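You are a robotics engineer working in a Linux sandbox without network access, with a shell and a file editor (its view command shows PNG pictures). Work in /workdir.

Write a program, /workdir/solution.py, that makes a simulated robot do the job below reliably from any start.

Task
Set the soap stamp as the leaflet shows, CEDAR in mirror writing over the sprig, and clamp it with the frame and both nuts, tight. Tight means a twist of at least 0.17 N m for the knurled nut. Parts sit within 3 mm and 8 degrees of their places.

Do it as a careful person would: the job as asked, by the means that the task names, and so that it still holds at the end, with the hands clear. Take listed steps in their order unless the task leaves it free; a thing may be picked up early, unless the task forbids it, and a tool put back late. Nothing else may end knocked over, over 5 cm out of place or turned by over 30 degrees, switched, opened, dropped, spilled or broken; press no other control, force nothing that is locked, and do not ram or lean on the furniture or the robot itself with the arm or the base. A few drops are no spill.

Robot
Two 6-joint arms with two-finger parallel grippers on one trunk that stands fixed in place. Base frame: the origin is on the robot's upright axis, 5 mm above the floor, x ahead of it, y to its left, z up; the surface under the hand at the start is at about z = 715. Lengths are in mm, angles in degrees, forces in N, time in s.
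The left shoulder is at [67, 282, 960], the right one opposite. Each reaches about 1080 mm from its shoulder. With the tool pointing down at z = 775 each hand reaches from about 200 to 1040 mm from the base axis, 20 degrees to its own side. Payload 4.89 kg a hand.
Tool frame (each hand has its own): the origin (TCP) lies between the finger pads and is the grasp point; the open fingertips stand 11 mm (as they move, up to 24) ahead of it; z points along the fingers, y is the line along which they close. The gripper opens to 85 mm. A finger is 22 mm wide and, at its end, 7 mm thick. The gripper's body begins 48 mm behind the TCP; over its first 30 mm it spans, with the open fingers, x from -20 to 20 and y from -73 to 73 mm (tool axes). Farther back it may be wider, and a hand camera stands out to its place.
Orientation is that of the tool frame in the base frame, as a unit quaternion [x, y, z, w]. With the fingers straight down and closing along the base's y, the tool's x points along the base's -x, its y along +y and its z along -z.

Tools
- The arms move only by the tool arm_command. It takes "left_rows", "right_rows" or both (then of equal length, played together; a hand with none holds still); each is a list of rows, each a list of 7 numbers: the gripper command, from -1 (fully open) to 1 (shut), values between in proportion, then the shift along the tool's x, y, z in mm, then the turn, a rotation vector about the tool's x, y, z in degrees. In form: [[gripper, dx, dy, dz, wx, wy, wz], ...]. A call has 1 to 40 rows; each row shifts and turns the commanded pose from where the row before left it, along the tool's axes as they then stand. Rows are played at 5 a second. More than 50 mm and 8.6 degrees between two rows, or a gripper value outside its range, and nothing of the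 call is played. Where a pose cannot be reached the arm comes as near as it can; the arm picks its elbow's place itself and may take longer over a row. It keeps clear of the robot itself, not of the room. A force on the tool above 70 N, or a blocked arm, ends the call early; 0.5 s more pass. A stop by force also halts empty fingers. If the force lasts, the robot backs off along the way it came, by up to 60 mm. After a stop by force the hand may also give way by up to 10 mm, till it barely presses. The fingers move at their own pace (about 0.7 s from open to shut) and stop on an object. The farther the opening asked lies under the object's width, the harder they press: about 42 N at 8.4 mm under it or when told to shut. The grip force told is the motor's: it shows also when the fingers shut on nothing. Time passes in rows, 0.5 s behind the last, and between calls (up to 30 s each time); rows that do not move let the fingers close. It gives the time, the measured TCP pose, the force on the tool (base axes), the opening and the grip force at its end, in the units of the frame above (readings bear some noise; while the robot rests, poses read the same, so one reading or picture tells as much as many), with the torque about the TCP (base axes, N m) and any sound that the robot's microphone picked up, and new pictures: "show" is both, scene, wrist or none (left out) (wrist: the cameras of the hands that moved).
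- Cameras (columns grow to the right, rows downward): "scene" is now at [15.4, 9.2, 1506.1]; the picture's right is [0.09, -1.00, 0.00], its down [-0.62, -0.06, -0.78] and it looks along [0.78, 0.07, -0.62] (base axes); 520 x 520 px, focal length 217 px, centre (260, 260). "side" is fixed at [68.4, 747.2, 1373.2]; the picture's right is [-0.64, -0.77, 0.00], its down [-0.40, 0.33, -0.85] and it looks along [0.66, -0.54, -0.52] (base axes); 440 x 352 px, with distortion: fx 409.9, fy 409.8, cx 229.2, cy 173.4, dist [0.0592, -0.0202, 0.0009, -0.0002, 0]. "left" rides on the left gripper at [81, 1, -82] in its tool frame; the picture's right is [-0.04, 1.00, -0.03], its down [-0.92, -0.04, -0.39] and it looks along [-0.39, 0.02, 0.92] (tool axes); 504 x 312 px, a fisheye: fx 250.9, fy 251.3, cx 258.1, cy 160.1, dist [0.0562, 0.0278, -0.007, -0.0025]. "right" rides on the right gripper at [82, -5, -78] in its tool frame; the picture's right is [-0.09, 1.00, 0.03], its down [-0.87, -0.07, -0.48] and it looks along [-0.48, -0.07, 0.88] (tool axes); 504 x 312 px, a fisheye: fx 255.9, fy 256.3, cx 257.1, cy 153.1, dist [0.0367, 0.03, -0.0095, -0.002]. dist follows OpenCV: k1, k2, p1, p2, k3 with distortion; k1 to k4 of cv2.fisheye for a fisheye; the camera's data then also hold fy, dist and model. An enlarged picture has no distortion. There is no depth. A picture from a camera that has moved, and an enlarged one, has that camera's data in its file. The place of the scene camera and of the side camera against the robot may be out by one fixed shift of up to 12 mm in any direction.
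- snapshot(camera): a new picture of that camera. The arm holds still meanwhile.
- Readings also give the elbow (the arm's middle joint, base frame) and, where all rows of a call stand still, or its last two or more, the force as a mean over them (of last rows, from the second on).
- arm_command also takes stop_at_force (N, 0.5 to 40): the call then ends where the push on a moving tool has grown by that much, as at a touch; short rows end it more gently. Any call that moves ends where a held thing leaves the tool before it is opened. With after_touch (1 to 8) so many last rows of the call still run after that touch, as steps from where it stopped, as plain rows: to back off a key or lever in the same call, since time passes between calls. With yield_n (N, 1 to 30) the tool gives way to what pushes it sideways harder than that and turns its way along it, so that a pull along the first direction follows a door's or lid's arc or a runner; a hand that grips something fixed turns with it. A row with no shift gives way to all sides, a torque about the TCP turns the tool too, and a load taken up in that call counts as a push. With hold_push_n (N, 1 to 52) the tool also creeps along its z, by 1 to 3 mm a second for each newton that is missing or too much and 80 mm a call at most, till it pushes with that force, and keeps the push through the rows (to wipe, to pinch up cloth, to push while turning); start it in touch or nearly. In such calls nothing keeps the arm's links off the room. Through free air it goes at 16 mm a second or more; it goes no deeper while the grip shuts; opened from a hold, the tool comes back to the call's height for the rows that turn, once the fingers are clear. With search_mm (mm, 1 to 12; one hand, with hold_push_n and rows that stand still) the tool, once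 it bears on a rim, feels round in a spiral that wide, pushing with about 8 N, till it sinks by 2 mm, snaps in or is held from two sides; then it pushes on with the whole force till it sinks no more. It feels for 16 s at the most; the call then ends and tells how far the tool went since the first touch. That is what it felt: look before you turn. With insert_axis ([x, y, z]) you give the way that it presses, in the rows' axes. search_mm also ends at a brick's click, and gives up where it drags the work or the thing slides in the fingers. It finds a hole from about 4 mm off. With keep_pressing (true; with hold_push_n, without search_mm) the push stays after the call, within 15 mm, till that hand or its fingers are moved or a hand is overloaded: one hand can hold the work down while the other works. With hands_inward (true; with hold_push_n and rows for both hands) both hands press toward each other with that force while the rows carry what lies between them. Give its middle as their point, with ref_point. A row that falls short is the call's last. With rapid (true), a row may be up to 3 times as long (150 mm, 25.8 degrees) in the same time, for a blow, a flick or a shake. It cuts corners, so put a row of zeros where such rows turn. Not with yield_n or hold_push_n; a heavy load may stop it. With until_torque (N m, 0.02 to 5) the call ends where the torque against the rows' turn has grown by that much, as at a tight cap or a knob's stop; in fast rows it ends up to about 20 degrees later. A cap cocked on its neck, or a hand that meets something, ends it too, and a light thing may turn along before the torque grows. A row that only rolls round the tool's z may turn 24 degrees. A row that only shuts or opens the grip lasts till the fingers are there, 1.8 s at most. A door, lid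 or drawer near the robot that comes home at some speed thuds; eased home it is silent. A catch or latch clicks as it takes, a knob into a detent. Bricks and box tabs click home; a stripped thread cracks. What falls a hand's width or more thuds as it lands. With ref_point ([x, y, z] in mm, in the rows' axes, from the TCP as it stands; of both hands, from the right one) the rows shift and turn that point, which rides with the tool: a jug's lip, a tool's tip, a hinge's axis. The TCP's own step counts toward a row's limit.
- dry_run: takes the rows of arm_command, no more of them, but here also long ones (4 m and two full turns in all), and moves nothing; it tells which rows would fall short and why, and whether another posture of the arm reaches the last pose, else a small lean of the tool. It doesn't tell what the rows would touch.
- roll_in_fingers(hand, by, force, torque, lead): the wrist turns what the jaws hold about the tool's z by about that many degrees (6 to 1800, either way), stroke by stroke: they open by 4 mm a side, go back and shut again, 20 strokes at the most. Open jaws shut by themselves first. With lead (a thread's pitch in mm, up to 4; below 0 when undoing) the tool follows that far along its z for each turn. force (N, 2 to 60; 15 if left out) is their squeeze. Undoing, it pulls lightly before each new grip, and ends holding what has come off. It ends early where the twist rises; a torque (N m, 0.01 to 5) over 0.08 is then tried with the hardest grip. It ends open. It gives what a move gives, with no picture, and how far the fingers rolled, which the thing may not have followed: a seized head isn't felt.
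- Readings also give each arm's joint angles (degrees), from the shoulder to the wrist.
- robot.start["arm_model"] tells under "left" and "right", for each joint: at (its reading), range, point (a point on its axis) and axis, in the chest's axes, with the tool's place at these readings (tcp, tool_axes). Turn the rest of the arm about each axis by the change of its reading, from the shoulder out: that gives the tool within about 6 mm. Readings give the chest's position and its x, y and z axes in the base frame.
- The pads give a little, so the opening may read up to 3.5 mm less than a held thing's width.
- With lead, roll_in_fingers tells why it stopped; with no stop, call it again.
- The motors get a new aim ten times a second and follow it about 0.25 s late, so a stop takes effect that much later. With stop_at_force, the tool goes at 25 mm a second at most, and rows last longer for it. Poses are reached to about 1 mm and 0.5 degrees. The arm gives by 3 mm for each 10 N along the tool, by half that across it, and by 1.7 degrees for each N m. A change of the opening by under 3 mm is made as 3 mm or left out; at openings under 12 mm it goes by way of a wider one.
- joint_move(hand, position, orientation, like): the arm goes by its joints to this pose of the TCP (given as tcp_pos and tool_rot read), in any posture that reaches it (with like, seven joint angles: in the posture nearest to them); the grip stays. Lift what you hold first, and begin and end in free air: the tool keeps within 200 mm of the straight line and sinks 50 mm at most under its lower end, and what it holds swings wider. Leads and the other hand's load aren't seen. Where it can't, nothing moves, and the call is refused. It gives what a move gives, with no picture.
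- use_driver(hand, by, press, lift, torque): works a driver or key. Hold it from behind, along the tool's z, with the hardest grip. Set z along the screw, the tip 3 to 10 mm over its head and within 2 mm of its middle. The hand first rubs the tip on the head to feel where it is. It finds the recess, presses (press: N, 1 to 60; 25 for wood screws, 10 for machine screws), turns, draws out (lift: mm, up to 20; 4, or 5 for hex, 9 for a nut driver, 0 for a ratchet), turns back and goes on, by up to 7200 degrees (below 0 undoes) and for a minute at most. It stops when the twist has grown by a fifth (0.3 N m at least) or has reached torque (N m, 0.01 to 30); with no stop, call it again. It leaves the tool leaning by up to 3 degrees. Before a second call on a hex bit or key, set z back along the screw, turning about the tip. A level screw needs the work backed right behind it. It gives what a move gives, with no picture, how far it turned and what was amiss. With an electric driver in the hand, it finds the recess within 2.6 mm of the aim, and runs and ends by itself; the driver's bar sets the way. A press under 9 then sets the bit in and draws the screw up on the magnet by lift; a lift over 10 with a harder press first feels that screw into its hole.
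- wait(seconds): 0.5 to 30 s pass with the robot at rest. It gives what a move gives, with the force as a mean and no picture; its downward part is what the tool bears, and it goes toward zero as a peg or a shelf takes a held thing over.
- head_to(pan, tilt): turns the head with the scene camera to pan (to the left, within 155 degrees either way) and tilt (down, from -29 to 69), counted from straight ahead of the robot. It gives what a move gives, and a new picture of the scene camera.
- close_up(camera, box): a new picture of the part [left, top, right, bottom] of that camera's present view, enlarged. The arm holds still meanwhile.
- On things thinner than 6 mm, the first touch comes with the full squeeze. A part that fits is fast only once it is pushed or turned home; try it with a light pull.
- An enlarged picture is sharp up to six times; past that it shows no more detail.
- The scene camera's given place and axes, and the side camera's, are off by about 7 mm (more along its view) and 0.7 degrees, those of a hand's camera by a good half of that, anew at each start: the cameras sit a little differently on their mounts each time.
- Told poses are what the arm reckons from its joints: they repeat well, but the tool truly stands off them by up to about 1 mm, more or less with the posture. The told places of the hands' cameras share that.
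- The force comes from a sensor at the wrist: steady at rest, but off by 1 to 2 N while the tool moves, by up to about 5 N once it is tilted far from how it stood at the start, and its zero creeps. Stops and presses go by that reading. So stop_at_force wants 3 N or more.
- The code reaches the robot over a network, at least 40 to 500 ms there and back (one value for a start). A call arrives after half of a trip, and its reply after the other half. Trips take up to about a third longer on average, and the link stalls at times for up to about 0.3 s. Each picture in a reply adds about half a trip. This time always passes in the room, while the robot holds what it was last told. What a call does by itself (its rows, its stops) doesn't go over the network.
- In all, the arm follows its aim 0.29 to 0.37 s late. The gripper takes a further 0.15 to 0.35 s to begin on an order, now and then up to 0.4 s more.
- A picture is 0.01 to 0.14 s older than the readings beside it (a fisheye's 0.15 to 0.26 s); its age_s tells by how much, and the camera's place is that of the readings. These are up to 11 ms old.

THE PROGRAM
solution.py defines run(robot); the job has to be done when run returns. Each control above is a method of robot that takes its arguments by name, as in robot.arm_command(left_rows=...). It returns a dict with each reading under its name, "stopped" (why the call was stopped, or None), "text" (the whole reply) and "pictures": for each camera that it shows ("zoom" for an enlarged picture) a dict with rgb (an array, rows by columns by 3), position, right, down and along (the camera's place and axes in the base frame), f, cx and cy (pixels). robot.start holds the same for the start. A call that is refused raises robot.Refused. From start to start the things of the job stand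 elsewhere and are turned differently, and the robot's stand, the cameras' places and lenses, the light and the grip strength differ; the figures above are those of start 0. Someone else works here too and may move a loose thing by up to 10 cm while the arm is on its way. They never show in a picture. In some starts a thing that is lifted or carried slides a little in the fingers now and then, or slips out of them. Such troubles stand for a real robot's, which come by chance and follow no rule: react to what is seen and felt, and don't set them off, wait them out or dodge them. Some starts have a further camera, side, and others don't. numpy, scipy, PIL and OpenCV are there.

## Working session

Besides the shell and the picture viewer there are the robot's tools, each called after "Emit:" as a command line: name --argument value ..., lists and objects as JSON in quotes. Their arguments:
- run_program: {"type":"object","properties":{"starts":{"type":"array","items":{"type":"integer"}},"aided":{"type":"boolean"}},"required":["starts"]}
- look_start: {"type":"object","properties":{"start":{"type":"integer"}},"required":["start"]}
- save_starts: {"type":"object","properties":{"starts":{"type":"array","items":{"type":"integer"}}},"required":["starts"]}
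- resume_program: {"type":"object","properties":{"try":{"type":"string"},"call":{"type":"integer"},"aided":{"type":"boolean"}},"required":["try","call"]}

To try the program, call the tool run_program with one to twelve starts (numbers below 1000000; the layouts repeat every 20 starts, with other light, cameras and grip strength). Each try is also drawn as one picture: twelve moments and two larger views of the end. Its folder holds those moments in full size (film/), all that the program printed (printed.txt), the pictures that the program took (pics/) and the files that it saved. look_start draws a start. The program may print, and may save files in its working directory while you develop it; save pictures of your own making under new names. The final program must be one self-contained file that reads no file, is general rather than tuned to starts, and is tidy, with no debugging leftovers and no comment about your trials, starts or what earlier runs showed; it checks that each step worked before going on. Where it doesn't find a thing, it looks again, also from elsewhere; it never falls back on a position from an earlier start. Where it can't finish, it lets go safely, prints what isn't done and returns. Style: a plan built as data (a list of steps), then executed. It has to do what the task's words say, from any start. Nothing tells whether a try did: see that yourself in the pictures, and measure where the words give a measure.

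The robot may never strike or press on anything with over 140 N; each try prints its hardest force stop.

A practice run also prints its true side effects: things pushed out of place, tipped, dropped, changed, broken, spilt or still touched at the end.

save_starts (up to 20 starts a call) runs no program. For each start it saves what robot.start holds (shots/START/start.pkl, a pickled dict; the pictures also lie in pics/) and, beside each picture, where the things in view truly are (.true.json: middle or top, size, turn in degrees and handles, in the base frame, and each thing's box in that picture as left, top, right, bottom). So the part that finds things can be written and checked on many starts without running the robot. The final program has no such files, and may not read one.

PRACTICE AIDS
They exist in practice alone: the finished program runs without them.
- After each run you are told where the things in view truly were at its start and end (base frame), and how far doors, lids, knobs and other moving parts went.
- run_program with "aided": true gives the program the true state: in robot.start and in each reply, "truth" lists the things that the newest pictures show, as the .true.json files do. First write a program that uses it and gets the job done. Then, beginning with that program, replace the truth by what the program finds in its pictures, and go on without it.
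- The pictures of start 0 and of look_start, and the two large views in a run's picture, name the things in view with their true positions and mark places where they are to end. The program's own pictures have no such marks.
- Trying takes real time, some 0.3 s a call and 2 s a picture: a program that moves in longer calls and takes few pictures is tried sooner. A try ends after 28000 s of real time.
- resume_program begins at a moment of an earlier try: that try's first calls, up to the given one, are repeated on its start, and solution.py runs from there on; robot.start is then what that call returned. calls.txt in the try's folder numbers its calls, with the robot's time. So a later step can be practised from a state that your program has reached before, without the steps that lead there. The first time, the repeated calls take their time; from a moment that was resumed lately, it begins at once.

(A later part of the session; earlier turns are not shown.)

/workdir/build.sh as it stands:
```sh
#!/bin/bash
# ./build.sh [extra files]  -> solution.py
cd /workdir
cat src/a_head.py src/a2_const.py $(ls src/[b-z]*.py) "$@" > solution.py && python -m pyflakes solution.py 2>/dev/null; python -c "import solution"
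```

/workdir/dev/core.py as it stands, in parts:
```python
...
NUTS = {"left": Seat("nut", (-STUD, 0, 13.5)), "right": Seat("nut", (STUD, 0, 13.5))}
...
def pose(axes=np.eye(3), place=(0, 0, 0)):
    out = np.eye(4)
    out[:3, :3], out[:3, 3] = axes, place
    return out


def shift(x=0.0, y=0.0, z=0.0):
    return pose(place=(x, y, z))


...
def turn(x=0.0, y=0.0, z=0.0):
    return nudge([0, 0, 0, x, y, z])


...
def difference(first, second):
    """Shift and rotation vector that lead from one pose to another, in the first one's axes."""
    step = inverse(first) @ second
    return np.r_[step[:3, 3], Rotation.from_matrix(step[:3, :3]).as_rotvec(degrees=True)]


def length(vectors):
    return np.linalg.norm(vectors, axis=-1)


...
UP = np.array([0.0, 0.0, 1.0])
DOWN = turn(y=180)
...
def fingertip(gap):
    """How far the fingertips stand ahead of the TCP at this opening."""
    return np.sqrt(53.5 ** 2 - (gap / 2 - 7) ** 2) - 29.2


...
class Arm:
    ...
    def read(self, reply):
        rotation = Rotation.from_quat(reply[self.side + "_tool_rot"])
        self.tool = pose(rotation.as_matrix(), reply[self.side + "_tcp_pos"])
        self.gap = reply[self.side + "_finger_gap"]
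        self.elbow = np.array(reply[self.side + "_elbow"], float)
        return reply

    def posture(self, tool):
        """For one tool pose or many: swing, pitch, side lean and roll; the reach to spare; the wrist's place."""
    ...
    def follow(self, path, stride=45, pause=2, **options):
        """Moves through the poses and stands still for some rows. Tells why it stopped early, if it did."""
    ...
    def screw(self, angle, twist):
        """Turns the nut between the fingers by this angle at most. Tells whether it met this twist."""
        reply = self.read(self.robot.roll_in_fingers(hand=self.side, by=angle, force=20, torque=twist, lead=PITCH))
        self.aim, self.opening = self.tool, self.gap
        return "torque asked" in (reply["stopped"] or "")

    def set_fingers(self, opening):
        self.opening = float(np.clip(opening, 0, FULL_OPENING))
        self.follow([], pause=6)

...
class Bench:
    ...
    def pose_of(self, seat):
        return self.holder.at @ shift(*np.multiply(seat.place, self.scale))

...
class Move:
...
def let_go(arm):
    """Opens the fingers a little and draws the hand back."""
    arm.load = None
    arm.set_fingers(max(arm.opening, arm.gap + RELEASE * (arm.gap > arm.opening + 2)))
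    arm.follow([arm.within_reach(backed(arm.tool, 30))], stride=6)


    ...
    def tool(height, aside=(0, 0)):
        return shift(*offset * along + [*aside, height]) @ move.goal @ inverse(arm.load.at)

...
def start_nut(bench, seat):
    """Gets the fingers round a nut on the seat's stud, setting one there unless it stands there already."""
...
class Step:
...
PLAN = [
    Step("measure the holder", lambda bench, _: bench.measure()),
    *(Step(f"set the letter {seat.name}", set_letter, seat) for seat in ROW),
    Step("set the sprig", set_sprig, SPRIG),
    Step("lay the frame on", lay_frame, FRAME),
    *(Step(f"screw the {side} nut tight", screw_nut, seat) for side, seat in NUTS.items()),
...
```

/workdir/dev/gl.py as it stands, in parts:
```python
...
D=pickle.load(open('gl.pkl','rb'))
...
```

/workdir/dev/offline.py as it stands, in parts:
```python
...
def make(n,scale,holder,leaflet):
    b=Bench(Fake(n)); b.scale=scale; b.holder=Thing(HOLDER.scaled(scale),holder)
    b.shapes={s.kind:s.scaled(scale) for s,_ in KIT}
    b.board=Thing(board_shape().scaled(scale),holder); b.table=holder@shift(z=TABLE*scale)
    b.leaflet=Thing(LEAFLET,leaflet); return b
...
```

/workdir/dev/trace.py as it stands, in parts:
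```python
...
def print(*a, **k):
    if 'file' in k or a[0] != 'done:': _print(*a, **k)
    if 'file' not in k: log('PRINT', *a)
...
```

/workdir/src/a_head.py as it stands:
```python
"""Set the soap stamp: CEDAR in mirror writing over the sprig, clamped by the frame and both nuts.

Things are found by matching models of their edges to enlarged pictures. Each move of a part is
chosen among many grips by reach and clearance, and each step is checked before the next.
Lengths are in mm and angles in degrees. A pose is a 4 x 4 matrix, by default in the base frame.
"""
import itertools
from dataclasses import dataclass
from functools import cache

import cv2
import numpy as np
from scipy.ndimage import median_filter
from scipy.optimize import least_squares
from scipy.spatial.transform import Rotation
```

```bash
cd /workdir/dev && cat > x.py <<'E'

def _tq(b, _):
    for seat in NUTS.values():
        def yaw(r): return min((t for t in r['truth'] if 'nut' in t['name']), key=lambda t: length(np.array(t['centre']) - b.pose_of(seat)[:3, 3]))['yaw']
        move = start_nut(b, seat); arm = move.arm; a0 = arm.tool
        y0 = yaw(b.robot.snapshot(camera=arm.side))
        def mean(s=0.5):
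            r = b.robot.wait(seconds=s); return '%d:%.2f/F%.0f/fz%.0f' % ((y0 - yaw(r) + 180) % 360 - 180, r[arm.side + '_moment'][2], r[arm.side + '_finger_force'], r[arm.side + '_wrist_force'][2])
        def rows(rs, **k):
            r = arm.read(b.robot.arm_command(**{arm.side + '_rows': [[1 - 2 * arm.opening / 85, 0, 0, 0, 0, 0, a] for a in rs]}, **k)); arm.aim = arm.tool
            return '%.0f%s' % (difference(a0, arm.tool)[5], '!' * bool(r['stopped']))
        print('nut', arm.side, mean())
        if seat is NUTS['left']:
            for rs, k in (([2] * 25, dict(until_torque=0.25)), ([8] * 6, dict(until_torque=0.25)), ([8] * 6, dict(until_torque=0.4)), ([23] * 3, dict(until_torque=0.4)), ([23] * 3, {})):
                arm.set_fingers(0); print(' slide', rs[0], k, rows(rs, **k), mean()); arm.set_fingers(33); arm.follow([a0])
            r = arm.read(b.robot.roll_in_fingers(hand=arm.side, by=60, force=60, torque=0.8)); arm.aim = arm.tool; print(' roll60', r['stopped'], mean())
            arm.set_fingers(33)
        top = b.pose_of(seat)[:3, 3] + 5.5 * b.scale * UP
        over = pose(a0[:3, :3], top) @ shift(z=-fingertip(4))
        arm.follow([shift(z=6) @ over]); arm.set_fingers(4)
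        for push in (10, 20, 30, 45):
            arm.follow([shift(z=4) @ over]); st = arm.follow([shift(z=-5) @ over], stride=1, stop_at_force=5); z = difference(over, arm.tool)[2]
            print(' press', push, 'z%.1f' % z, rows([0] * 8 + [4] * 8, hold_push_n=push, keep_pressing=True), mean(), mean(2), 'gap', arm.gap)
            arm.follow([shift(z=4 + over[2, 3] - arm.tool[2, 3]) @ arm.tool], stride=3)
        let_go(arm)
PLAN[1:] = [Step('torque', _tq)]
PATIENCE = 1
E
cd .. && ./build.sh dev/trace.py dev/resume.py dev/x.py dev/x2.py
```

```text
(no output)
```

Emit:
resume_program --try "022_start128" --call 361 --aided true

```text
start 128: the program ran to its end; ended at 1552 s after 110 calls; force stops 0; side effects: none; picture: runs/023_start128/film.png
truly, at the start (base frame, mm): letter block middle [789.0, 167.0, 745.0], turned 85.0 degrees; letter block middle [624.0, -97.0, 745.0], turned 90.0 degrees; letter block middle [835.0, 278.0, 745.0], turned 131.0 degrees; letter block middle [768.0, 387.0, 745.0], turned 32.0 degrees; letter block middle [794.0, 363.0, 745.0], turned -25.0 degrees; sprig block middle [573.0, -192.0, 739.0], turned 14.0 degrees; clamp frame middle [756.0, -255.0, 745.0], turned -142.0 degrees; knurled nut middle [548.0, -303.0, 724.0], turned 164.0 degrees; knurled nut middle [718.0, -414.0, 724.0], turned 124.0 degrees; type holder middle [730.0, -1.0, 748.0], turned -95.0 degrees; type board middle [730.0, -1.0, 730.0], turned -95.0 degrees
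truly, at the end (base frame, mm): letter block middle [742.0, -25.0, 757.0], turned -95.0 degrees; letter block middle [744.0, -13.0, 757.0], turned -95.0 degrees; letter block middle [745.0, 0.0, 757.0], turned -95.0 degrees; letter block middle [745.0, 12.0, 757.0], turned -95.0 degrees; letter block middle [746.0, 25.0, 757.0], turned -95.0 degrees; sprig block middle [717.0, 2.0, 757.0], turned -95.0 degrees; clamp frame middle [732.0, 1.0, 754.0], turned -95.0 degrees; knurled nut middle [738.0, 69.0, 763.0], turned -85.0 degrees; knurled nut middle [726.0, -68.0, 763.0], turned -56.0 degrees
nut left 0:0.02/F0/fz0
 slide 2 {'until_torque': 0.25} 2! 0:0.03/F20/fz1
 slide 8 {'until_torque': 0.25} 2! 0:0.09/F21/fz1
 slide 8 {'until_torque': 0.4} 47 0:0.19/F21/fz2
 slide 23 {'until_torque': 0.4} 69 0:0.08/F21/fz1
 slide 23 {} 69 0:0.08/F20/fz0
 roll60 None 1:0.01/F0/fz0
 press 10 z0.1 32 1:0.04/F2/fz11 1:0.03/F2/fz10 gap 3.5
 press 20 z0.2 32 1:0.13/F1/fz20 1:0.08/F1/fz20 gap 3.3
 press 30 z-0.1 32 1:0.20/F2/fz30 1:0.20/F2/fz30 gap 3.3
 press 45 z0.3 31 2:0.28/F2/fz43 2:0.23/F2/fz44 gap 3.5
nut right 0:0.03/F0/fz1
 press 10 z-0.3 32 0:0.02/F0/fz11 0:0.01/F1/fz10 gap 4.4
 press 20 z-0.3 32 0:0.15/F2/fz21 0:0.11/F1/fz21 gap 5.3
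 press 30 z-0.4 32 0:0.22/F0/fz29 0:0.21/F1/fz29 gap 4.4
 press 45 z-0.2 32 3:0.29/F1/fz44 3:0.31/F0/fz43 gap 4.4
calls 106 pictures 2 cpu 10
```

```bash
cd /workdir/dev && cat > x.py <<'E'

def _tq(b, _):
    for seat in NUTS.values():
        def yaw(r): return min((t for t in r['truth'] if 'nut' in t['name']), key=lambda t: length(np.array(t['centre']) - b.pose_of(seat)[:3, 3]))['yaw']
        move = start_nut(b, seat); arm = move.arm; a0 = arm.tool
        y0 = yaw(b.robot.snapshot(camera=arm.side)); zero = b.robot.wait(seconds=2)[arm.side + '_moment'][2]
        def mean(s=1):
            r = b.robot.wait(seconds=s); return '%d:%.2f' % ((y0 - yaw(r) + 180) % 360 - 180, r[arm.side + '_moment'][2] - zero)
        def rows(rs, **k):
            r = arm.read(b.robot.arm_command(**{arm.side + '_rows': [[1 - 2 * arm.opening / 85, 0, 0, 0, 0, 0, a] for a in rs]}, **k)); arm.aim = arm.tool
            return '(%.2f %s)' % (r[arm.side + '_moment'][2] - zero, np.round(r[arm.side + '_wrist_force']).astype(int).tolist() if lean else '')
        top = b.pose_of(seat)[:3, 3] + 5.5 * b.scale * UP; lean = 0
        def press(push, step, n=8):
            over = pose(a0[:3, :3], top) @ turn(*lean * np.array([0.7, 0.7, 0])) @ shift(z=-fingertip(4))
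            arm.follow([shift(z=6) @ over]); arm.set_fingers(4)
            arm.follow([shift(z=-5) @ over], stride=1, stop_at_force=5)
            out = '%dN%s%s' % (push, rows([0] * 8 + [step] * n, hold_push_n=push, keep_pressing=True), mean())
            arm.follow([shift(z=6 + over[2, 3] - arm.tool[2, 3]) @ arm.tool], stride=3); return out
        print('nut', press(50, -6), *[press(p, 4) for p in (12, 20, 28, 36, 44, 50)])
        for ph in (0, 15, 30):
            out = [press(50, -6)]; arm.set_fingers(33); arm.follow([shift(z=14) @ a0 @ turn(z=ph), a0 @ turn(z=ph)], stride=3)
            out += [arm.screw(540, 0.26), mean()]; arm.set_fingers(33); arm.follow([shift(z=14) @ arm.tool]); print(*out)
        for lean in (2, 5):
            l, lean = lean, 0; out = press(50, -4); lean = l
            print('lean', lean, out, press(45, 4, 12))
        let_go(arm)
PLAN[1:] = [Step('torque', _tq)]
PATIENCE = 1
E
cd .. && ./build.sh dev/trace.py dev/resume.py dev/x.py dev/x2.py; cd dev; python - <<'E'
from gl import *
seen=set()
for run in D:
    n=int(run.split('start')[1])%20
    if n in seen and n not in(7,13): continue
    seen.add(n); r=D[run]; b=make(n,r['scale'],r['holder'],r['leaflet'])
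    sp=[[round(float(a.posture(shift(*b.pose_of(s)[:3,3]+(5.5+23.8)*UP)@DOWN)[1])) for a in b.arms] for s in NUTS.values()]
    if min(map(max,sp))<60: print(run,sp)
E
```

```text
011_start1 [[56, -51], [-18, 5]]
011_start13 [[47, -100], [-7, -36]]
011_start2 [[9, 39], [-73, 88]]
011_start3 [[59, -29], [1, 46]]
011_start6 [[51, 11], [-18, 69]]
011_start7 [[76, -98], [18, -34]]
012_start47 [[75, -99], [18, -35]]
012_start53 [[48, -100], [-7, -36]]
014_start107 [[76, -98], [19, -34]]
014_start116 [[118, -55], [52, 14]]
```

Emit:
resume_program --try "022_start128" --call 361 --aided true

```text
start 128: the program ran to its end; ended at 1884 s after 233 calls; force stops 0; side effects: none; picture: runs/024_start128/film.png
truly, at the start (base frame, mm): letter block middle [789.0, 167.0, 745.0], turned 85.0 degrees; letter block middle [624.0, -97.0, 745.0], turned 90.0 degrees; letter block middle [835.0, 278.0, 745.0], turned 131.0 degrees; letter block middle [768.0, 387.0, 745.0], turned 32.0 degrees; letter block middle [794.0, 363.0, 745.0], turned -25.0 degrees; sprig block middle [573.0, -192.0, 739.0], turned 14.0 degrees; clamp frame middle [756.0, -255.0, 745.0], turned -142.0 degrees; knurled nut middle [548.0, -303.0, 724.0], turned 164.0 degrees; knurled nut middle [718.0, -414.0, 724.0], turned 124.0 degrees; type holder middle [730.0, -1.0, 748.0], turned -95.0 degrees; type board middle [730.0, -1.0, 730.0], turned -95.0 degrees
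truly, at the end (base frame, mm): letter block middle [746.0, -25.0, 757.0], turned -95.0 degrees; letter block middle [747.0, -13.0, 757.0], turned -95.0 degrees; letter block middle [748.0, 0.0, 757.0], turned -95.0 degrees; letter block middle [749.0, 12.0, 757.0], turned -95.0 degrees; letter block middle [750.0, 24.0, 757.0], turned -95.0 degrees; sprig block middle [721.0, 2.0, 757.0], turned -95.0 degrees; clamp frame middle [736.0, 0.0, 754.0], turned -95.0 degrees; knurled nut middle [742.0, 69.0, 763.0], turned -90.0 degrees; knurled nut middle [730.0, -68.0, 763.0], turned -58.0 degrees
nut 50N(-0.05 )-48:-0.05 12N(0.06 )-4:0.04 20N(0.13 )-3:0.10 28N(0.18 )-2:0.15 36N(0.23 )0:0.21 44N(0.29 )3:0.26 50N(0.33 )4:0.30
50N(-0.08 )-26:-0.01 True -1:-0.03
50N(-0.04 )-49:0.02 False -48:-0.05
50N(-0.05 )-96:0.02 True 3:-0.02
lean 2 50N(-0.04 )-23:-0.04 45N(0.19 [-4, 3, 45])7:0.20
lean 5 50N(-0.37 )6:-0.33 45N(0.27 [-13, 14, 45])8:0.28
nut 50N(-0.06 )-48:-0.02 12N(0.05 )-4:0.03 20N(0.12 )-3:0.10 28N(0.16 )-1:0.09 36N(0.23 )2:0.22 44N(0.26 )5:0.22 50N(0.33 )6:0.26
50N(-0.34 )0:-0.27 False 0:-0.07
50N(-0.05 )-48:0.02 False -47:-0.01
50N(-0.06 )-95:0.00 True 2:-0.01
lean 2 50N(-0.06 )-26:0.01 45N(0.27 [-9, 3, 43])6:0.24
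lean 5 50N(-0.36 )4:-0.28 45N(0.30 [-17, 11, 43])7:0.24
calls 229 pictures 2 cpu 9
```

```bash
cd /workdir && wc -l src/*.py && cat src/e_arm.py
```

```text
   45 src/a2_const.py
   15 src/a_head.py
   64 src/b_geometry.py
  199 src/c_shapes.py
  355 src/d_vision.py
  193 src/e_arm.py
  271 src/f_bench.py
  144 src/g_grasp.py
  324 src/h_job.py
 1610 total

# ---------------------------------------------------------------- arms

def fingertip(gap):
    """How far the fingertips stand ahead of the TCP at this opening."""
    return np.sqrt(53.5 ** 2 - (gap / 2 - 7) ** 2) - 29.2


@cache
def hand_spheres(gap):
    """Spheres (x, y, z, radius) in the tool frame that outline the gripper."""
    tip, half = fingertip(gap), gap / 2
    finger = [(x, half + y, tip - z, 0) for x in (-11, -5.5, 0, 5.5, 11) for y in (0, 3.5, 7)
              for z in (0, 6, 12, 20, 28, 37)]
    finger += [(x, half + 13.5, tip - z, 0) for x in (-7, 0, 7) for z in (9, 16, 24, 32)]
    finger += [(0, half + 9, tip - 46, 14), (0, half + 24, tip - 48, 12),
               (0, half / 2 + 38, tip - 72, 14), (0, 48 + half / 4, -80, 16),
               (0, half / 2 + 12, -55, 20)]
    finger = np.array(finger, float)
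    body = [(0, 0, -68, 20), (-40, 0, -100, 24)] + [(0, 0, z, 45) for z in range(-120, -280, -30)]
    return np.vstack([finger, finger * [1, -1, 1, 1], body])


class Arm:
    """One arm with its gripper and its hand camera. Its load is a thing in the tool frame."""

    def __init__(self, robot, side):
        self.robot, self.side = robot, side
        self.opening = FULL_OPENING
        self.load = None
        self.read(robot.start)
        self.aim = self.tool
        self.lens = robot.start["pictures"][side]
        self.mount = inverse(self.tool) @ camera_pose(self.lens)
        self.camera_error = np.eye(4)
        model = robot.start["arm_model"][side]
        points, axes = np.array(model["point"]), np.array(model["axis"])
        flat = points - np.outer(points @ axes[1], axes[1])
        self.base = points[0] + robot.start["chest position"]
        self.span = length(flat[3] - flat[1]) + length(flat[4] - flat[3])
        self.aside = (points[5] - points[0]) @ axes[1]
        self.wrist_link = abs((points[6] - points[5]) @ axes[5])
        self.hand_link = abs((np.array(model["tcp"]) - points[5]) @ axes[6])
        outward = np.sign(self.base[1])
        self.rest = shift(400, outward * 600, 950) @ turn(z=outward * 40) @ DOWN

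    def read(self, reply):
        rotation = Rotation.from_quat(reply[self.side + "_tool_rot"])
        self.tool = pose(rotation.as_matrix(), reply[self.side + "_tcp_pos"])
        self.gap = reply[self.side + "_finger_gap"]
        self.elbow = np.array(reply[self.side + "_elbow"], float)
        return reply

    def posture(self, tool):
        """For one tool pose or many: swing, pitch, side lean and roll; the reach to spare; the wrist's place."""
        x, y, z, place = np.moveaxis(tool[..., :3, :], -1, 0)
        pivot = place - self.hand_link * z - self.base
        radius = np.maximum(length(pivot[..., :2]), abs(self.aside) + 1)
        swing = np.arctan2(pivot[..., 1], pivot[..., 0]) - np.arcsin(self.aside / radius)
        ahead = np.stack([np.cos(swing), np.sin(swing), 0 * swing], -1)
        across = np.cross(UP, ahead)
        pitch = np.arctan2(-dot(ahead, z), -z[..., 2])
        lean, roll = np.arcsin(np.clip(dot(across, z), -1, 1)), np.arctan2(-dot(across, x), dot(across, y))
        wrist = pivot - self.wrist_link * (np.cos(pitch)[..., None] * ahead - np.sin(pitch)[..., None] * UP)
        spare = self.span - length(wrist - self.aside * across)
        return np.degrees([swing, pitch, lean, roll]), spare, self.base + wrist

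    def strain(self, tool):
        """How awkward one tool pose or each of many is; infinite where it is out of reach."""
        (_, _, _, roll), spare, _ = self.posture(tool)
        slant = 180 - tilt(tool)
        strain = slant / 100 + (slant / 70) ** 2 + 4 / (np.abs(spare) + 2) + 0.1 * (roll / 160) ** 2
        return np.where((slant < 66) & (spare > SPARE_REACH) & (spare < 560) & (np.abs(roll) < 164), strain, np.inf)

    def spheres(self, tool, gap):
        """Spheres in the base frame that outline gripper, camera and wrist."""
        local = np.vstack([hand_spheres(gap), [*apply(self.mount, [0, 0, -16]), 24]])
        angles, _, wrist = self.posture(tool)
        across = turn(z=angles[0])[:3, 1] * self.aside
        joints = [[*(wrist - part * across), 62] for part in (0, 0.5, 1)]
        return np.vstack([np.c_[apply(tool, local[:, :3]), local[:, 3]], joints])

    def outline(self, tool):
        """The spheres of the hand as it is now, with the thing that it holds."""
        carried = apply(tool, self.load.points[::3]) if self.load else np.zeros((0, 3))
        return np.vstack([self.spheres(tool, max(self.gap, self.opening)), np.pad(carried, ((0, 0), (0, 1)))])

    def bulk(self):
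        """A solid that encloses hand and forearm as they stand now."""
        spheres = self.spheres(self.tool, self.gap)
        forearm = np.c_[np.linspace(spheres[-1, :3], self.elbow, 6), np.full(6, 60)]
        return sum((box(radius, radius, radius).moved(shift(*middle))
                    for *middle, radius in np.vstack([spheres, forearm]) if radius), NOTHING)

    def fingers(self):
        """The solid of the fingers as they stand now."""
        tip, half = fingertip(self.gap), self.gap / 2
        pad = (tip - 38, tip + 0.5)
        finger = (box(11.5, (half - 0.3, half + 7.5), pad) + box(8, (half, half + 14), (tip - 70, tip - 7))
                  + box(19, (half + 3, half + 36), (tip - 90, tip - 42)))
        return (finger + finger.moved(turn(z=180))).moved(self.tool)

    def swing_path(self, start, end):
        """Poses from one pose to another that keep the wrist in range and the tool in reach."""
        first, last = self.posture(start)[0], self.posture(end)[0]
        count = int(max(length(end[:3, 3] - start[:3, 3]) / 40, np.abs(last - first).sum() / 8)) + 1
        path = []
        for part in np.arange(1, count) / count:
            swing, pitch, lean, roll = first + part * (last - first)
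            tool = (shift(*(start + part * (end - start))[:3, 3]) @ turn(z=swing) @ turn(y=pitch)
                    @ turn(x=lean) @ turn(z=roll) @ DOWN)
            path.append(self.within_reach(tool))
        return path + [end]

    def within_reach(self, tool):
        angles, spare, _ = self.posture(tool)
        return shift(*turn(z=angles[0])[:3, 0] * min(0.0, spare - SPARE_REACH)) @ tool

    def rows(self, path, stride, pause):
        """The rows along a path. They start from the last aim, drawn a little toward the noisy reading."""
        off = difference(self.aim, self.tool)
        start = self.aim @ nudge(off * (0.3 if length(off) < 4 else 1))
        rows, grip = [], 1 - 2 * self.opening / FULL_OPENING
        for end in path:
            step = difference(start, end)
            count = int(max(length(step[:3]) / stride, length(step[3:]) / 8.4)) + 1
            for done in range(count):
                axes = turn(*step[3:] * done / count)[:3, :3]
                rows.append([grip, *(axes.T @ step[:3] / count), *(step[3:] / count)])
            start = self.aim = end
        return np.array(rows + [[grip, 0, 0, 0, 0, 0, 0]] * pause).tolist()

    def follow(self, path, stride=45, pause=2, **options):
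        """Moves through the poses and stands still for some rows. Tells why it stopped early, if it did."""
        rows = self.rows(path, stride, pause)
        for first in range(0, len(rows), 40):
            reply = self.read(self.robot.arm_command(**{self.side + "_rows": rows[first:first + 40]}, **options))
            if reply["stopped"]:
                self.aim = self.tool
                if self.load and "left the tool" in reply["stopped"]:
                    self.lose_load()
                return reply["stopped"]
        return None

    def lose_load(self):
        kind, self.load = self.load.shape.kind, None
        raise Mishap(f"the {kind} slipped out of the fingers")

    def screw(self, angle, twist):
        """Turns the nut between the fingers by this angle at most. Tells whether it met this twist."""
        reply = self.read(self.robot.roll_in_fingers(hand=self.side, by=angle, force=20, torque=twist, lead=PITCH))
        self.aim, self.opening = self.tool, self.gap
        return "torque asked" in (reply["stopped"] or "")

    def set_fingers(self, opening):
        self.opening = float(np.clip(opening, 0, FULL_OPENING))
        self.follow([], pause=6)

    def open_wide(self):
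        if self.opening < FULL_OPENING:
            self.set_fingers(FULL_OPENING)

    def camera_at(self, tool):
        return tool @ self.mount @ self.camera_error

    def close_up(self, points, margin):
        """An enlarged picture of the hand camera that shows the points and a margin around them."""
        part = picture_box(self.lens, self.camera_at(self.tool), points, margin)
        picture = self.robot.close_up(camera=self.side, box=part)["pictures"]["zoom"]
        self.tool = camera_pose(picture) @ inverse(self.mount)
        return View(picture, self.camera_error)

    def viewpoint(self, target, bearing, slant, distance):
        """The tool pose from which the camera looks at the target, slanted from the upright."""
        own_slant = np.degrees(np.arcsin(-self.mount[0, 2]))
        axes = turn(z=bearing) @ DOWN @ turn(y=own_slant - slant)
        return shift(*(target - apply(self.camera_at(axes), [0, 0, distance]))) @ axes


class Head:
    """The scene camera."""

    def __init__(self, robot):
        self.robot, self.lens, self.camera_error = robot, robot.start["pictures"]["scene"], np.eye(4)

    def face(self, point):
        ray = point - self.lens["position"]
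        dip = np.degrees(np.arctan2(-ray[2], length(ray[:2])))
        self.lens = self.robot.head_to(pan=float(heading(ray)), tilt=float(dip))["pictures"]["scene"]

    def close_up(self, points, margin):
        part = picture_box(self.lens, camera_pose(self.lens) @ self.camera_error, points, margin)
        return View(self.robot.close_up(camera="scene", box=part)["pictures"]["zoom"], self.camera_error)
```

```bash
cd /workdir && cat src/h_job.py
```

```text
# ---------------------------------------------------------------- handling

def straddle(bench, part, move):
    """Brings the open fingers round a part, after a last look that it still lies there."""
    arm = move.arm
    bench.travel(arm, arm.within_reach(backed(part.at @ move.grip.tool, 40)))
    view = arm.close_up(part.points, 10)
    cover = arm.fingers() + bench.obstacles(without=part).near(part.place, 100)
    part.at, share = fit(part.shape, part.at, [view], 2, (1, 1, 0.03, 0.03, 0.03, 0.5), cover)
    if share < 0.58:
        raise Mishap(f"the {part.shape.kind} is no longer where it was")
    tool = part.at @ move.grip.tool
    arm.set_fingers(move.opening)
    for distance, stride in ((22, 4), (0, 2)):
        if arm.follow([backed(tool, distance)], stride, stop_at_force=6):
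            break
    if length(difference(arm.tool, tool)[:3]) > 3:
        bench.misses.append(tool)
        raise Mishap(f"the fingers did not get round the {part.shape.kind}")


def take(bench, part, move):
    """Grips a loose part and lifts it."""
    arm, grip = move.arm, move.grip
    straddle(bench, part, move)
    arm.set_fingers(grip.width - 10)
    if not -4.5 < arm.gap - grip.width < 2:
        bench.misses.append(arm.tool)
        raise Mishap(f"the fingers did not shut squarely on the {part.shape.kind}")
    bench.loose.remove(part)
    miss = difference(arm.tool, part.at @ grip.tool)[:3] * [1, 0, 1]
    arm.load = Thing(part.shape, shift(*miss) @ inverse(grip.tool), part.name)
    arm.follow([arm.within_reach(backed(arm.tool, 25))], stride=5, pause=0)
    check_hold(move)


def check_hold(move):
    if move.arm.gap < move.grip.width - 5:
        move.arm.lose_load()


def let_go(arm):
    """Opens the fingers a little and draws the hand back."""
    arm.load = None
    arm.set_fingers(max(arm.opening, arm.gap + RELEASE * (arm.gap > arm.opening + 2)))
    arm.follow([arm.within_reach(backed(arm.tool, 30))], stride=6)


def sight_load(bench, arm):
    """Measures how the part lies in the fingers, with both hands' cameras and against the holder."""
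    other, part, fingers = bench.other(arm), arm.load.moved(arm.tool), arm.fingers()
    between, cover = (part.place + bench.holder.place) / 2, fingers + part.solid

    def insight(bearing):
        eye = other.camera_at(other.viewpoint(between, heading(between - other.base) + bearing, 55, 330))[:3, 3]
        rays = unit(np.array([eye, arm.camera_at(arm.tool)[:3, 3]]) - part.place)
        return np.mean(~cover.hides(part.points, eye)) * length(np.cross(*rays))

    bearing = max(np.array([-15, 5, 25, 45]) * np.sign(arm.base[1]), key=insight)
    side = bench.look(other, between, 110, bearing, 55, 330, alone=False)
    own = arm.close_up(np.vstack([part.points, bench.holder.points]), 12)
    views = [side, own] if len(part.shape.visible(part.at, side, fingers)) > 18 else [own]
    for view in views:
        bench.anchor(view, cover + solid_of(bench.stamp.values()))
    at, share = refit_held(arm.load.moved(arm.tool), bench.scale, views, arm.tool, arm.fingers())
    if share < 0.5:
        raise Mishap(f"the {part.shape.kind} is not seen in the fingers")
    arm.load.at = inverse(arm.tool) @ at


def free_spot(bench, without=None):
    """The emptiest place on the table in front of the board, where both arms reach well."""
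    spots = apply(bench.table, [[x, -220, 0] for x in range(-160, 161, 20)])
    loose = solid_of(part for part in bench.loose if part is not without)
    return spots[np.argmax(np.minimum(loose.distance(spots), 150) - np.abs(spots[:, 1]) / 20)]


def stages(part):
    """Sets of attitudes in which a part may be put down for a new grip, the most useful set first."""
    def turned(*tips):
        return turns([(tip, 360) for tip in tips], 20)

    as_it_is = turned(pose(part.at[:3, :3]))
    if part.shape.kind in ("nut", "frame"):
        return [turned(turn(), turn(x=180)), as_it_is]
    lying = turned(turn(y=90), turn(y=-90), turn(x=98), turn(x=-98))
    facing_the_robot = [attitude for attitude in lying if attitude[0, 2] < -0.7]
    return [turned(turn()), facing_the_robot, lying, as_it_is]


def resting(shape, spot, attitudes):
    """The poses in which a shape rests on a spot in these attitudes."""
    return [shift(*spot - UP * apply(attitude, shape.points)[:, 2].min()) @ attitude for attitude in attitudes]


def put_down(bench, arm, tool):
    """Carries the held part over a place, lowers it till it touches and lets go."""
    bench.travel(arm, shift(z=18) @ tool)
    arm.follow([shift(z=-16) @ tool], stride=1, stop_at_force=4)
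    let_go(arm)


def drag_clear(bench, part):
    """Draws a part into the open with the fingertips. Gives the place where it should be then."""
    arm, tool, pull = choose_drag(bench, part)
    bench.travel(arm, arm.within_reach(shift(z=30) @ tool))
    arm.set_fingers(0)
    bench.loose.remove(part)
    if not arm.follow([shift(z=10) @ tool, shift(z=-8) @ tool], stride=1, stop_at_force=4):
        raise Mishap(f"the {part.shape.kind} is not felt where it is seen")
    pressed = shift(z=-2) @ arm.tool
    arm.follow([pressed, shift(*pull) @ pressed], stride=2, stop_at_force=22)
    arm.follow([arm.within_reach(shift(z=30) @ arm.tool)], stride=6)
    return part.place + pull


def restage(bench, part):
    """Puts a part down where both hands get at it well, the right way up if that can be done in one go."""
    kind, spot = part.shape.kind, free_spot(bench, part)
    moves = (choose_move(bench, part, resting(part.shape, spot + 0.8 * skew * UP, attitudes), LEANS, skew)
             for skew in SKEWS for attitudes in stages(part))
    if move := next(filter(None, moves), None):
        take(bench, part, move)
        put_down(bench, move.arm, move.goal @ move.grip.tool)
    place = move.goal[:3, 3] if move else drag_clear(bench, part)
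    if not bench.inspect(place, [kind]):
        raise Mishap(f"the {kind} is not where it was put")


def find(bench, seat):
    """A loose part for the seat, or else a block that may turn out to be it once it stands up."""
    def likely():
        return [part for part in bench.loose if part.shape is bench.shape_of(seat) and part.name in (seat.name, None)]

    if not likely():
        bench.take_stock()
    if not likely():
        raise Mishap(f"the {seat.name} is not found")
    return min(likely(), key=lambda part: (part.name is None, length(part.place - bench.holder.place)))


def fetch(bench, seat, leans):
    """Takes the seat's part in a grip that serves to set it, regripping by way of the table if need be."""
    for regrips in range(7):
        part = find(bench, seat)
        move = part.name and choose_move(bench, part, equivalents(part.shape, bench.pose_of(seat)), leans)
        if move and (regrips or move.grip.merit > 0.4):
            take(bench, part, move)
            return move
        restage(bench, part)
    raise Mishap(f"no grip serves to set the {seat.name}")


def lower_in(bench, move, hover, gates, end, offset=0.0, push=9):
    """Lowers the held part from one height over its goal to another, so far off along the holder's x.

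    It goes slowly through the gates, the heights at which it enters something.
    """
    arm, along = move.arm, bench.holder.at[:3, 0]

    def tool(height, aside=(0, 0)):
        return shift(*offset * along + [*aside, height]) @ move.goal @ inverse(arm.load.at)

    legs = [leg for gate in gates for leg in ((gate + 2.5, 4), (gate - 2, 1.2))] + [(end, 1.4)]
    bench.travel(arm, arm.within_reach(tool(hover)))
    for aside in ((0, 0), (0, 0), (0.9, 0), (-0.9, 0), (0, 0.9), (0, -0.9)):
        check_hold(move)
        sight_load(bench, arm)
        if room(arm, tool(0), (move.grip.width,), bench.obstacles()) < -0.5 or arm.posture(tool(0))[1] < 0:
            raise Mishap("the part has slid too far in the fingers")
        for height, stride in legs:
            if arm.follow([tool(height, aside)], stride, stop_at_force=push):
                break
        check_hold(move)
        if arm.tool[2, 3] - tool(0)[2, 3] < max(end, 0) + 2.2:
            return
        arm.follow([shift(z=tool(hover)[2, 3] - arm.tool[2, 3]) @ arm.tool], stride=5, pause=3)
    raise Mishap("the part does not go into its seat")


def leave_in(bench, arm, seat):
    """Lets go of the part and makes sure that it is in its seat."""
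    let_go(arm)
    bench.stamp[seat] = Thing(bench.shape_of(seat), bench.pose_of(seat), seat.name)
    bench.check_stamp(arm)
    if seat not in bench.stamp:
        raise Mishap(f"the {seat.name} is not seen in its seat")


def set_letter(bench, seat):
    """Lowers a letter into the row with a gap, then slides it up to its left neighbour if others follow."""
    move = fetch(bench, seat, SETTING_LEANS)
    arm, last = move.arm, seat is ROW[-1]
    lower_in(bench, move, 42, (30, POCKET), 2.5, offset=1.1 if last else 3)
    if not last:
        arm.follow([shift(*-6 * bench.holder.at[:3, 0]) @ arm.aim], stride=0.5, stop_at_force=5)
    arm.follow([shift(z=-5) @ arm.aim], stride=0.8, stop_at_force=6)
    leave_in(bench, arm, seat)


def set_sprig(bench, seat):
    move = fetch(bench, seat, SETTING_LEANS)
    lower_in(bench, move, 42, (POCKET,), -1.5)
    leave_in(bench, move.arm, seat)


def lay_frame(bench, seat):
    move = fetch(bench, seat, SETTING_LEANS)
    lower_in(bench, move, 36, (22,), -1.5, push=5.5)
    leave_in(bench, move.arm, seat)


def start_nut(bench, seat):
    """Gets the fingers round a nut on the seat's stud, setting one there unless it stands there already."""
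    if seat in bench.stamp:
        nut = bench.stamp[seat]
        nut.at = shift(z=nut.place[2] - bench.pose_of(seat)[2, 3]) @ bench.pose_of(seat)
        move = choose_move(bench, nut, [nut.at], SCREWING_LEANS)
        if not move:
            raise Mishap("no grip gets at the nut on its stud")
        straddle(bench, nut, move)
    else:
        move = fetch(bench, seat, SCREWING_LEANS)
        rise = (STUD_TOP - POCKET) * bench.scale
        lower_in(bench, move, rise + 14, (rise,), rise - 3.7)
        move.arm.load = None
    return move


def screw_nut(bench, seat):
    """Starts a nut on its stud and turns it down, with the fingertips just clear of the frame, till it is tight."""
    move = start_nut(bench, seat)
    arm, width = move.arm, move.grip.width
    tips = arm.spheres(arm.tool, width)[:, 2].min()
    deep = shift(z=bench.holder.place[2] + POCKET * bench.scale + 3 - tips) @ arm.tool
    arm.screw(360, TWISTS[0])
    for _ in range(8):
        arm.set_fingers(width + RELEASE)
        arm.follow([deep], stride=1.5, stop_at_force=5)
        if arm.screw(540, TWISTS[0]):
            break
    else:
        raise Mishap("the nut does not tighten")
    for twist in TWISTS[1:]:
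        arm.screw(50, twist)
    leave_in(bench, arm, seat)
    if bench.stamp[seat].place[2] > bench.pose_of(seat)[2, 3] + 1.5:
        raise Mishap("the nut binds before it is down")


# ---------------------------------------------------------------- the plan

@dataclass(frozen=True)
class Step:
    title: str
    action: object
    seat: Seat = None


PLAN = [
    Step("measure the holder", lambda bench, _: bench.measure()),
    *(Step(f"set the letter {seat.name}", set_letter, seat) for seat in ROW),
    Step("set the sprig", set_sprig, SPRIG),
    Step("lay the frame on", lay_frame, FRAME),
    *(Step(f"screw the {side} nut tight", screw_nut, seat) for side, seat in NUTS.items()),
]


def pending(bench, finished):
    """The steps that are left. A filled seat speaks for itself, but not for a nut's tightness."""
    def holds(step):
        felt = step in finished or step.action in (set_letter, set_sprig, lay_frame)
        return felt and (step.seat is None or step.seat in bench.stamp)

    return [step for step in PLAN if not holds(step)]


def free_hands(bench):
    """Puts down what a hand still holds and draws both hands back."""
    for arm in bench.arms:
        if arm.load and arm.gap > arm.opening + 3:
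            arm.follow([arm.within_reach(shift(z=40) @ arm.tool)], stride=6)
            points = apply(arm.tool, arm.load.points)
            lowest = np.r_[points.mean(0)[:2], points[:, 2].min()]
            put_down(bench, arm, shift(*free_spot(bench) - lowest) @ arm.tool)
        elif arm.opening < FULL_OPENING:
            let_go(arm)


def recover(bench):
    """Frees the hands and forgets where the parts were, so that they are looked for afresh."""
    free_hands(bench)
    bench.loose = []
    if bench.shapes:
        bench.check_stamp(bench.nearest_arm(bench.holder.place))


def attempt(title, action, bench, *arguments):
    """Does an action and tells whether it worked. No trouble of any kind may leave the hands in the work."""
    try:
        action(bench, *arguments)
    except Exception as trouble:
        print(f"{title}: {trouble}")
        return False
    return True


def run(robot):
    bench, finished, mishaps = Bench(robot), set(), 0
    while mishaps < PATIENCE and (steps := pending(bench, finished)):
        step = steps[0]
        if attempt(step.title, step.action, bench, step.seat):
            finished.add(step)
            print("done:", step.title)
        else:
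            mishaps += 1
            if not any(attempt("recover", recover, bench) for _ in range(3)):
                break
    attempt("free the hands", free_hands, bench)
    attempt("park the hands", Bench.park, bench, *bench.arms)
    for step in pending(bench, finished):
        print("not done:", step.title)
```

```bash
cd /workdir && cat src/a_head.py src/a2_const.py; cat dev/x.py; cat dev/resume.py; cat build.sh
```

```text
"""Set the soap stamp: CEDAR in mirror writing over the sprig, clamped by the frame and both nuts.

Things are found by matching models of their edges to enlarged pictures. Each move of a part is
chosen among many grips by reach and clearance, and each step is checked before the next.
Lengths are in mm and angles in degrees. A pose is a 4 x 4 matrix, by default in the base frame.
"""
import itertools
from dataclasses import dataclass
from functools import cache

import cv2
import numpy as np
from scipy.ndimage import median_filter
from scipy.optimize import least_squares
from scipy.spatial.transform import Rotation

FULL_OPENING = 85.0
ROUGH_TABLE = 715.0             # where the search for the holder begins
SPARE_REACH = 3.0               # by which an arm stays short of its full stretch
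PATIENCE = 14                   # mishaps before giving up
PITCH = 1.0                     # of the studs' thread
# N m at the wrist. The reading jitters and peaks well over the twist that a nut keeps, so a nut is pulled up
# in stages until it is safely over the 0.17 that counts as tight. The fingers may slip in the later ones.
TWISTS = (0.26, 0.36, 0.5)

# Nominal sizes of the stamp; all of them are multiplied by one measured scale.
SCALES = (0.9, 0.93, 0.96, 0.99, 1.02, 1.05)
FACE, RELIEF = 13.7, 16.0       # a block's face and its raised sign, over the block's middle
STUD, STUD_TOP = 72.0, 17.5     # the studs, from the middle of the holder's top
POCKET = 8.0                    # depth of the holder's pockets, and the frame's thickness
BOARD, TABLE = -20.3, -32.3     # the tops of board and table, from the holder's top

# The strokes of each sign as it stands on its block when set, seen from above.
SIGNS = {
    "R": [[(3.4, -6.1), (3.4, 6.1), (-1.5, 6.1), (-3.4, 4.4), (-3.4, 1.2), (-1.5, -0.4), (3.4, -0.4)],
          [(-0.5, -0.4), (-3.6, -6.1)]],
    "A": [[(-3.7, -6.1), (0, 6.1), (3.7, -6.1)], [(-2.5, -2.2), (2.5, -2.2)]],
    "D": [[(3.4, 6.1), (-1, 6.1), (-3.6, 2.9), (-3.6, -2.9), (-1, -6.1), (3.4, -6.1), (3.4, 6.1)]],
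    "E": [[(-3.5, 6.1), (3.3, 6.1), (3.3, -6.1), (-3.5, -6.1)], [(3.3, 0.3), (-1.8, 0.3)]],
    "C": [[(-3.4, 4.2), (-1.5, 6.1), (1.3, 6.1), (3.6, 3), (3.6, -3), (1.3, -6.1), (-1.5, -6.1), (-3.4, -4.2)]],
    "sprig": [[(-21, 0), (21, 0)]] + [[(7.3 - 6 * n, 5.6 - n / 3), (13 - 6 * n, 0), (7.3 - 6 * n, n / 3 - 5.6)]
                                      for n in range(5)],
}


@dataclass(frozen=True)
class Seat:
    """Where the middle of a part belongs, from the middle of the holder's top."""
    name: str
    place: tuple


ROW = [Seat(letter, (-27.0 + 13 * number, 13.3, 8)) for number, letter in enumerate(reversed("CEDAR"))]
SPRIG, FRAME = Seat("sprig", (0, -15.3, 8)), Seat("frame", (0, 0, 4))
NUTS = {"left": Seat("nut", (-STUD, 0, 13.5)), "right": Seat("nut", (STUD, 0, 13.5))}


class Mishap(Exception):
    """Something went wrong that a fresh look and another try may mend."""


def _tq(b, _):
    for seat in NUTS.values():
        def yaw(r): return min((t for t in r['truth'] if 'nut' in t['name']), key=lambda t: length(np.array(t['centre']) - b.pose_of(seat)[:3, 3]))['yaw']
        move = start_nut(b, seat); arm = move.arm; a0 = arm.tool
        y0 = yaw(b.robot.snapshot(camera=arm.side)); zero = b.robot.wait(seconds=2)[arm.side + '_moment'][2]
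        def mean(s=1):
            r = b.robot.wait(seconds=s); return '%d:%.2f' % ((y0 - yaw(r) + 180) % 360 - 180, r[arm.side + '_moment'][2] - zero)
        def rows(rs, **k):
            r = arm.read(b.robot.arm_command(**{arm.side + '_rows': [[1 - 2 * arm.opening / 85, 0, 0, 0, 0, 0, a] for a in rs]}, **k)); arm.aim = arm.tool
            return '(%.2f %s)' % (r[arm.side + '_moment'][2] - zero, np.round(r[arm.side + '_wrist_force']).astype(int).tolist() if lean else '')
        top = b.pose_of(seat)[:3, 3] + 5.5 * b.scale * UP; lean = 0
        def press(push, step, n=8):
            over = pose(a0[:3, :3], top) @ turn(*lean * np.array([0.7, 0.7, 0])) @ shift(z=-fingertip(4))
            arm.follow([shift(z=6) @ over]); arm.set_fingers(4)
            arm.follow([shift(z=-5) @ over], stride=1, stop_at_force=5)
            out = '%dN%s%s' % (push, rows([0] * 8 + [step] * n, hold_push_n=push, keep_pressing=True), mean())
            arm.follow([shift(z=6 + over[2, 3] - arm.tool[2, 3]) @ arm.tool], stride=3); return out
        print('nut', press(50, -6), *[press(p, 4) for p in (12, 20, 28, 36, 44, 50)])
        for ph in (0, 15, 30):
            out = [press(50, -6)]; arm.set_fingers(33); arm.follow([shift(z=14) @ a0 @ turn(z=ph), a0 @ turn(z=ph)], stride=3)
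            out += [arm.screw(540, 0.26), mean()]; arm.set_fingers(33); arm.follow([shift(z=14) @ arm.tool]); print(*out)
        for lean in (2, 5):
            l, lean = lean, 0; out = press(50, -4); lean = l
            print('lean', lean, out, press(45, 4, 12))
        let_go(arm)
PLAN[1:] = [Step('torque', _tq)]
PATIENCE = 1

import json
_MODEL = json.loads('{"left": {"at": [-1.09, 15.36, 0.01, 89.75, 105.16, 89.98, -1.13], "range": [[-170.0, 170.0], [-95.0, 112.0], [0.0, 0.0], [2.0, 164.0], [-66.0, 273.0], [-170.0, 170.0], [-175.0, 175.0]], "point": [[60.0, 420.0, 0.0], [62.6, 282.0, 0.0], [62.6, 282.0, 0.0], [172.7, 415.1, 409.8], [551.1, 422.4, 307.6], [553.5, 295.4, 307.6], [653.6, 297.3, 207.7]], "axis": [[0.0, 0.0, -1.0], [-0.0191, 0.9998, 0.0], [0.0, 0.0, 0.0], [-0.0191, 0.9998, 0.0], [0.0191, -0.9998, 0.0], [0.9998, 0.0191, 0.0008], [-0.0008, 0.0003, 1.0]], "slides": [false, false, false, false, false, false, false], "tcp": [653.7, 297.2, 65.6], "tool_axes": [[-1.0, 0.0006, -0.0008], [0.0006, 1.0, -0.0003], [0.0008, -0.0003, -1.0]]}, "right": {"at": [10.53, 2.31, 0.0, 101.62, 103.93, 89.99, 10.5], "range": [[-170.0, 170.0], [-95.0, 112.0], [0.0, 0.0], [2.0, 164.0], [-66.0, 273.0], [-170.0, 170.0], [-175.0, 175.0]], "point": [[60.0, -420.0, 0.0], [34.8, -284.3, 0.0], [34.8, -284.3, 0.0], [75.6, -410.0, 424.7], [449.7, -340.5, 330.3], [426.5, -215.6, 330.3], [524.8, -197.3, 230.2]], "axis": [[0.0, 0.0, 1.0], [-0.1827, 0.9832, 0.0], [0.0, 0.0, 0.0], [-0.1827, 0.9832, 0.0], [0.1827, -0.9832, 0.0], [-0.9832, -0.1827, 0.0001], [-0.0002, 0.0001, -1.0]], "slides": [false, false, false, false, false, false, false], "tcp": [524.7, -197.3, 88.2], "tool_axes": [[-1.0, -0.0005, 0.0002], [-0.0005, 1.0, 0.0001], [-0.0002, 0.0001, -1.0]]}}')
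_run2 = run
_measure = Bench.measure
def _m(b):
    _measure(b); b.check_stamp(b.nearest_arm(b.holder.place))
Bench.measure = _m
class _Resumed:
    def __init__(self, r):
        self._r = r
        self.start = dict(r.arm_command(left_rows=[[-1, 0, 0, 0, 0, 0, 0]] * 5, right_rows=[[-1, 0, 0, 0, 0, 0, 0]] * 5), arm_model=_MODEL)
        self.start['pictures'] = {c: r.snapshot(camera=c)['pictures'][c] for c in ('left', 'right', 'scene')}
    def __getattr__(self, n): return getattr(self._r, n)
def run(robot): _run2(_Resumed(robot))
#!/bin/bash
# ./build.sh [extra files]  -> solution.py
cd /workdir
cat src/a_head.py src/a2_const.py $(ls src/[b-z]*.py) "$@" > solution.py && python -m pyflakes solution.py 2>/dev/null; python -c "import solution"
```

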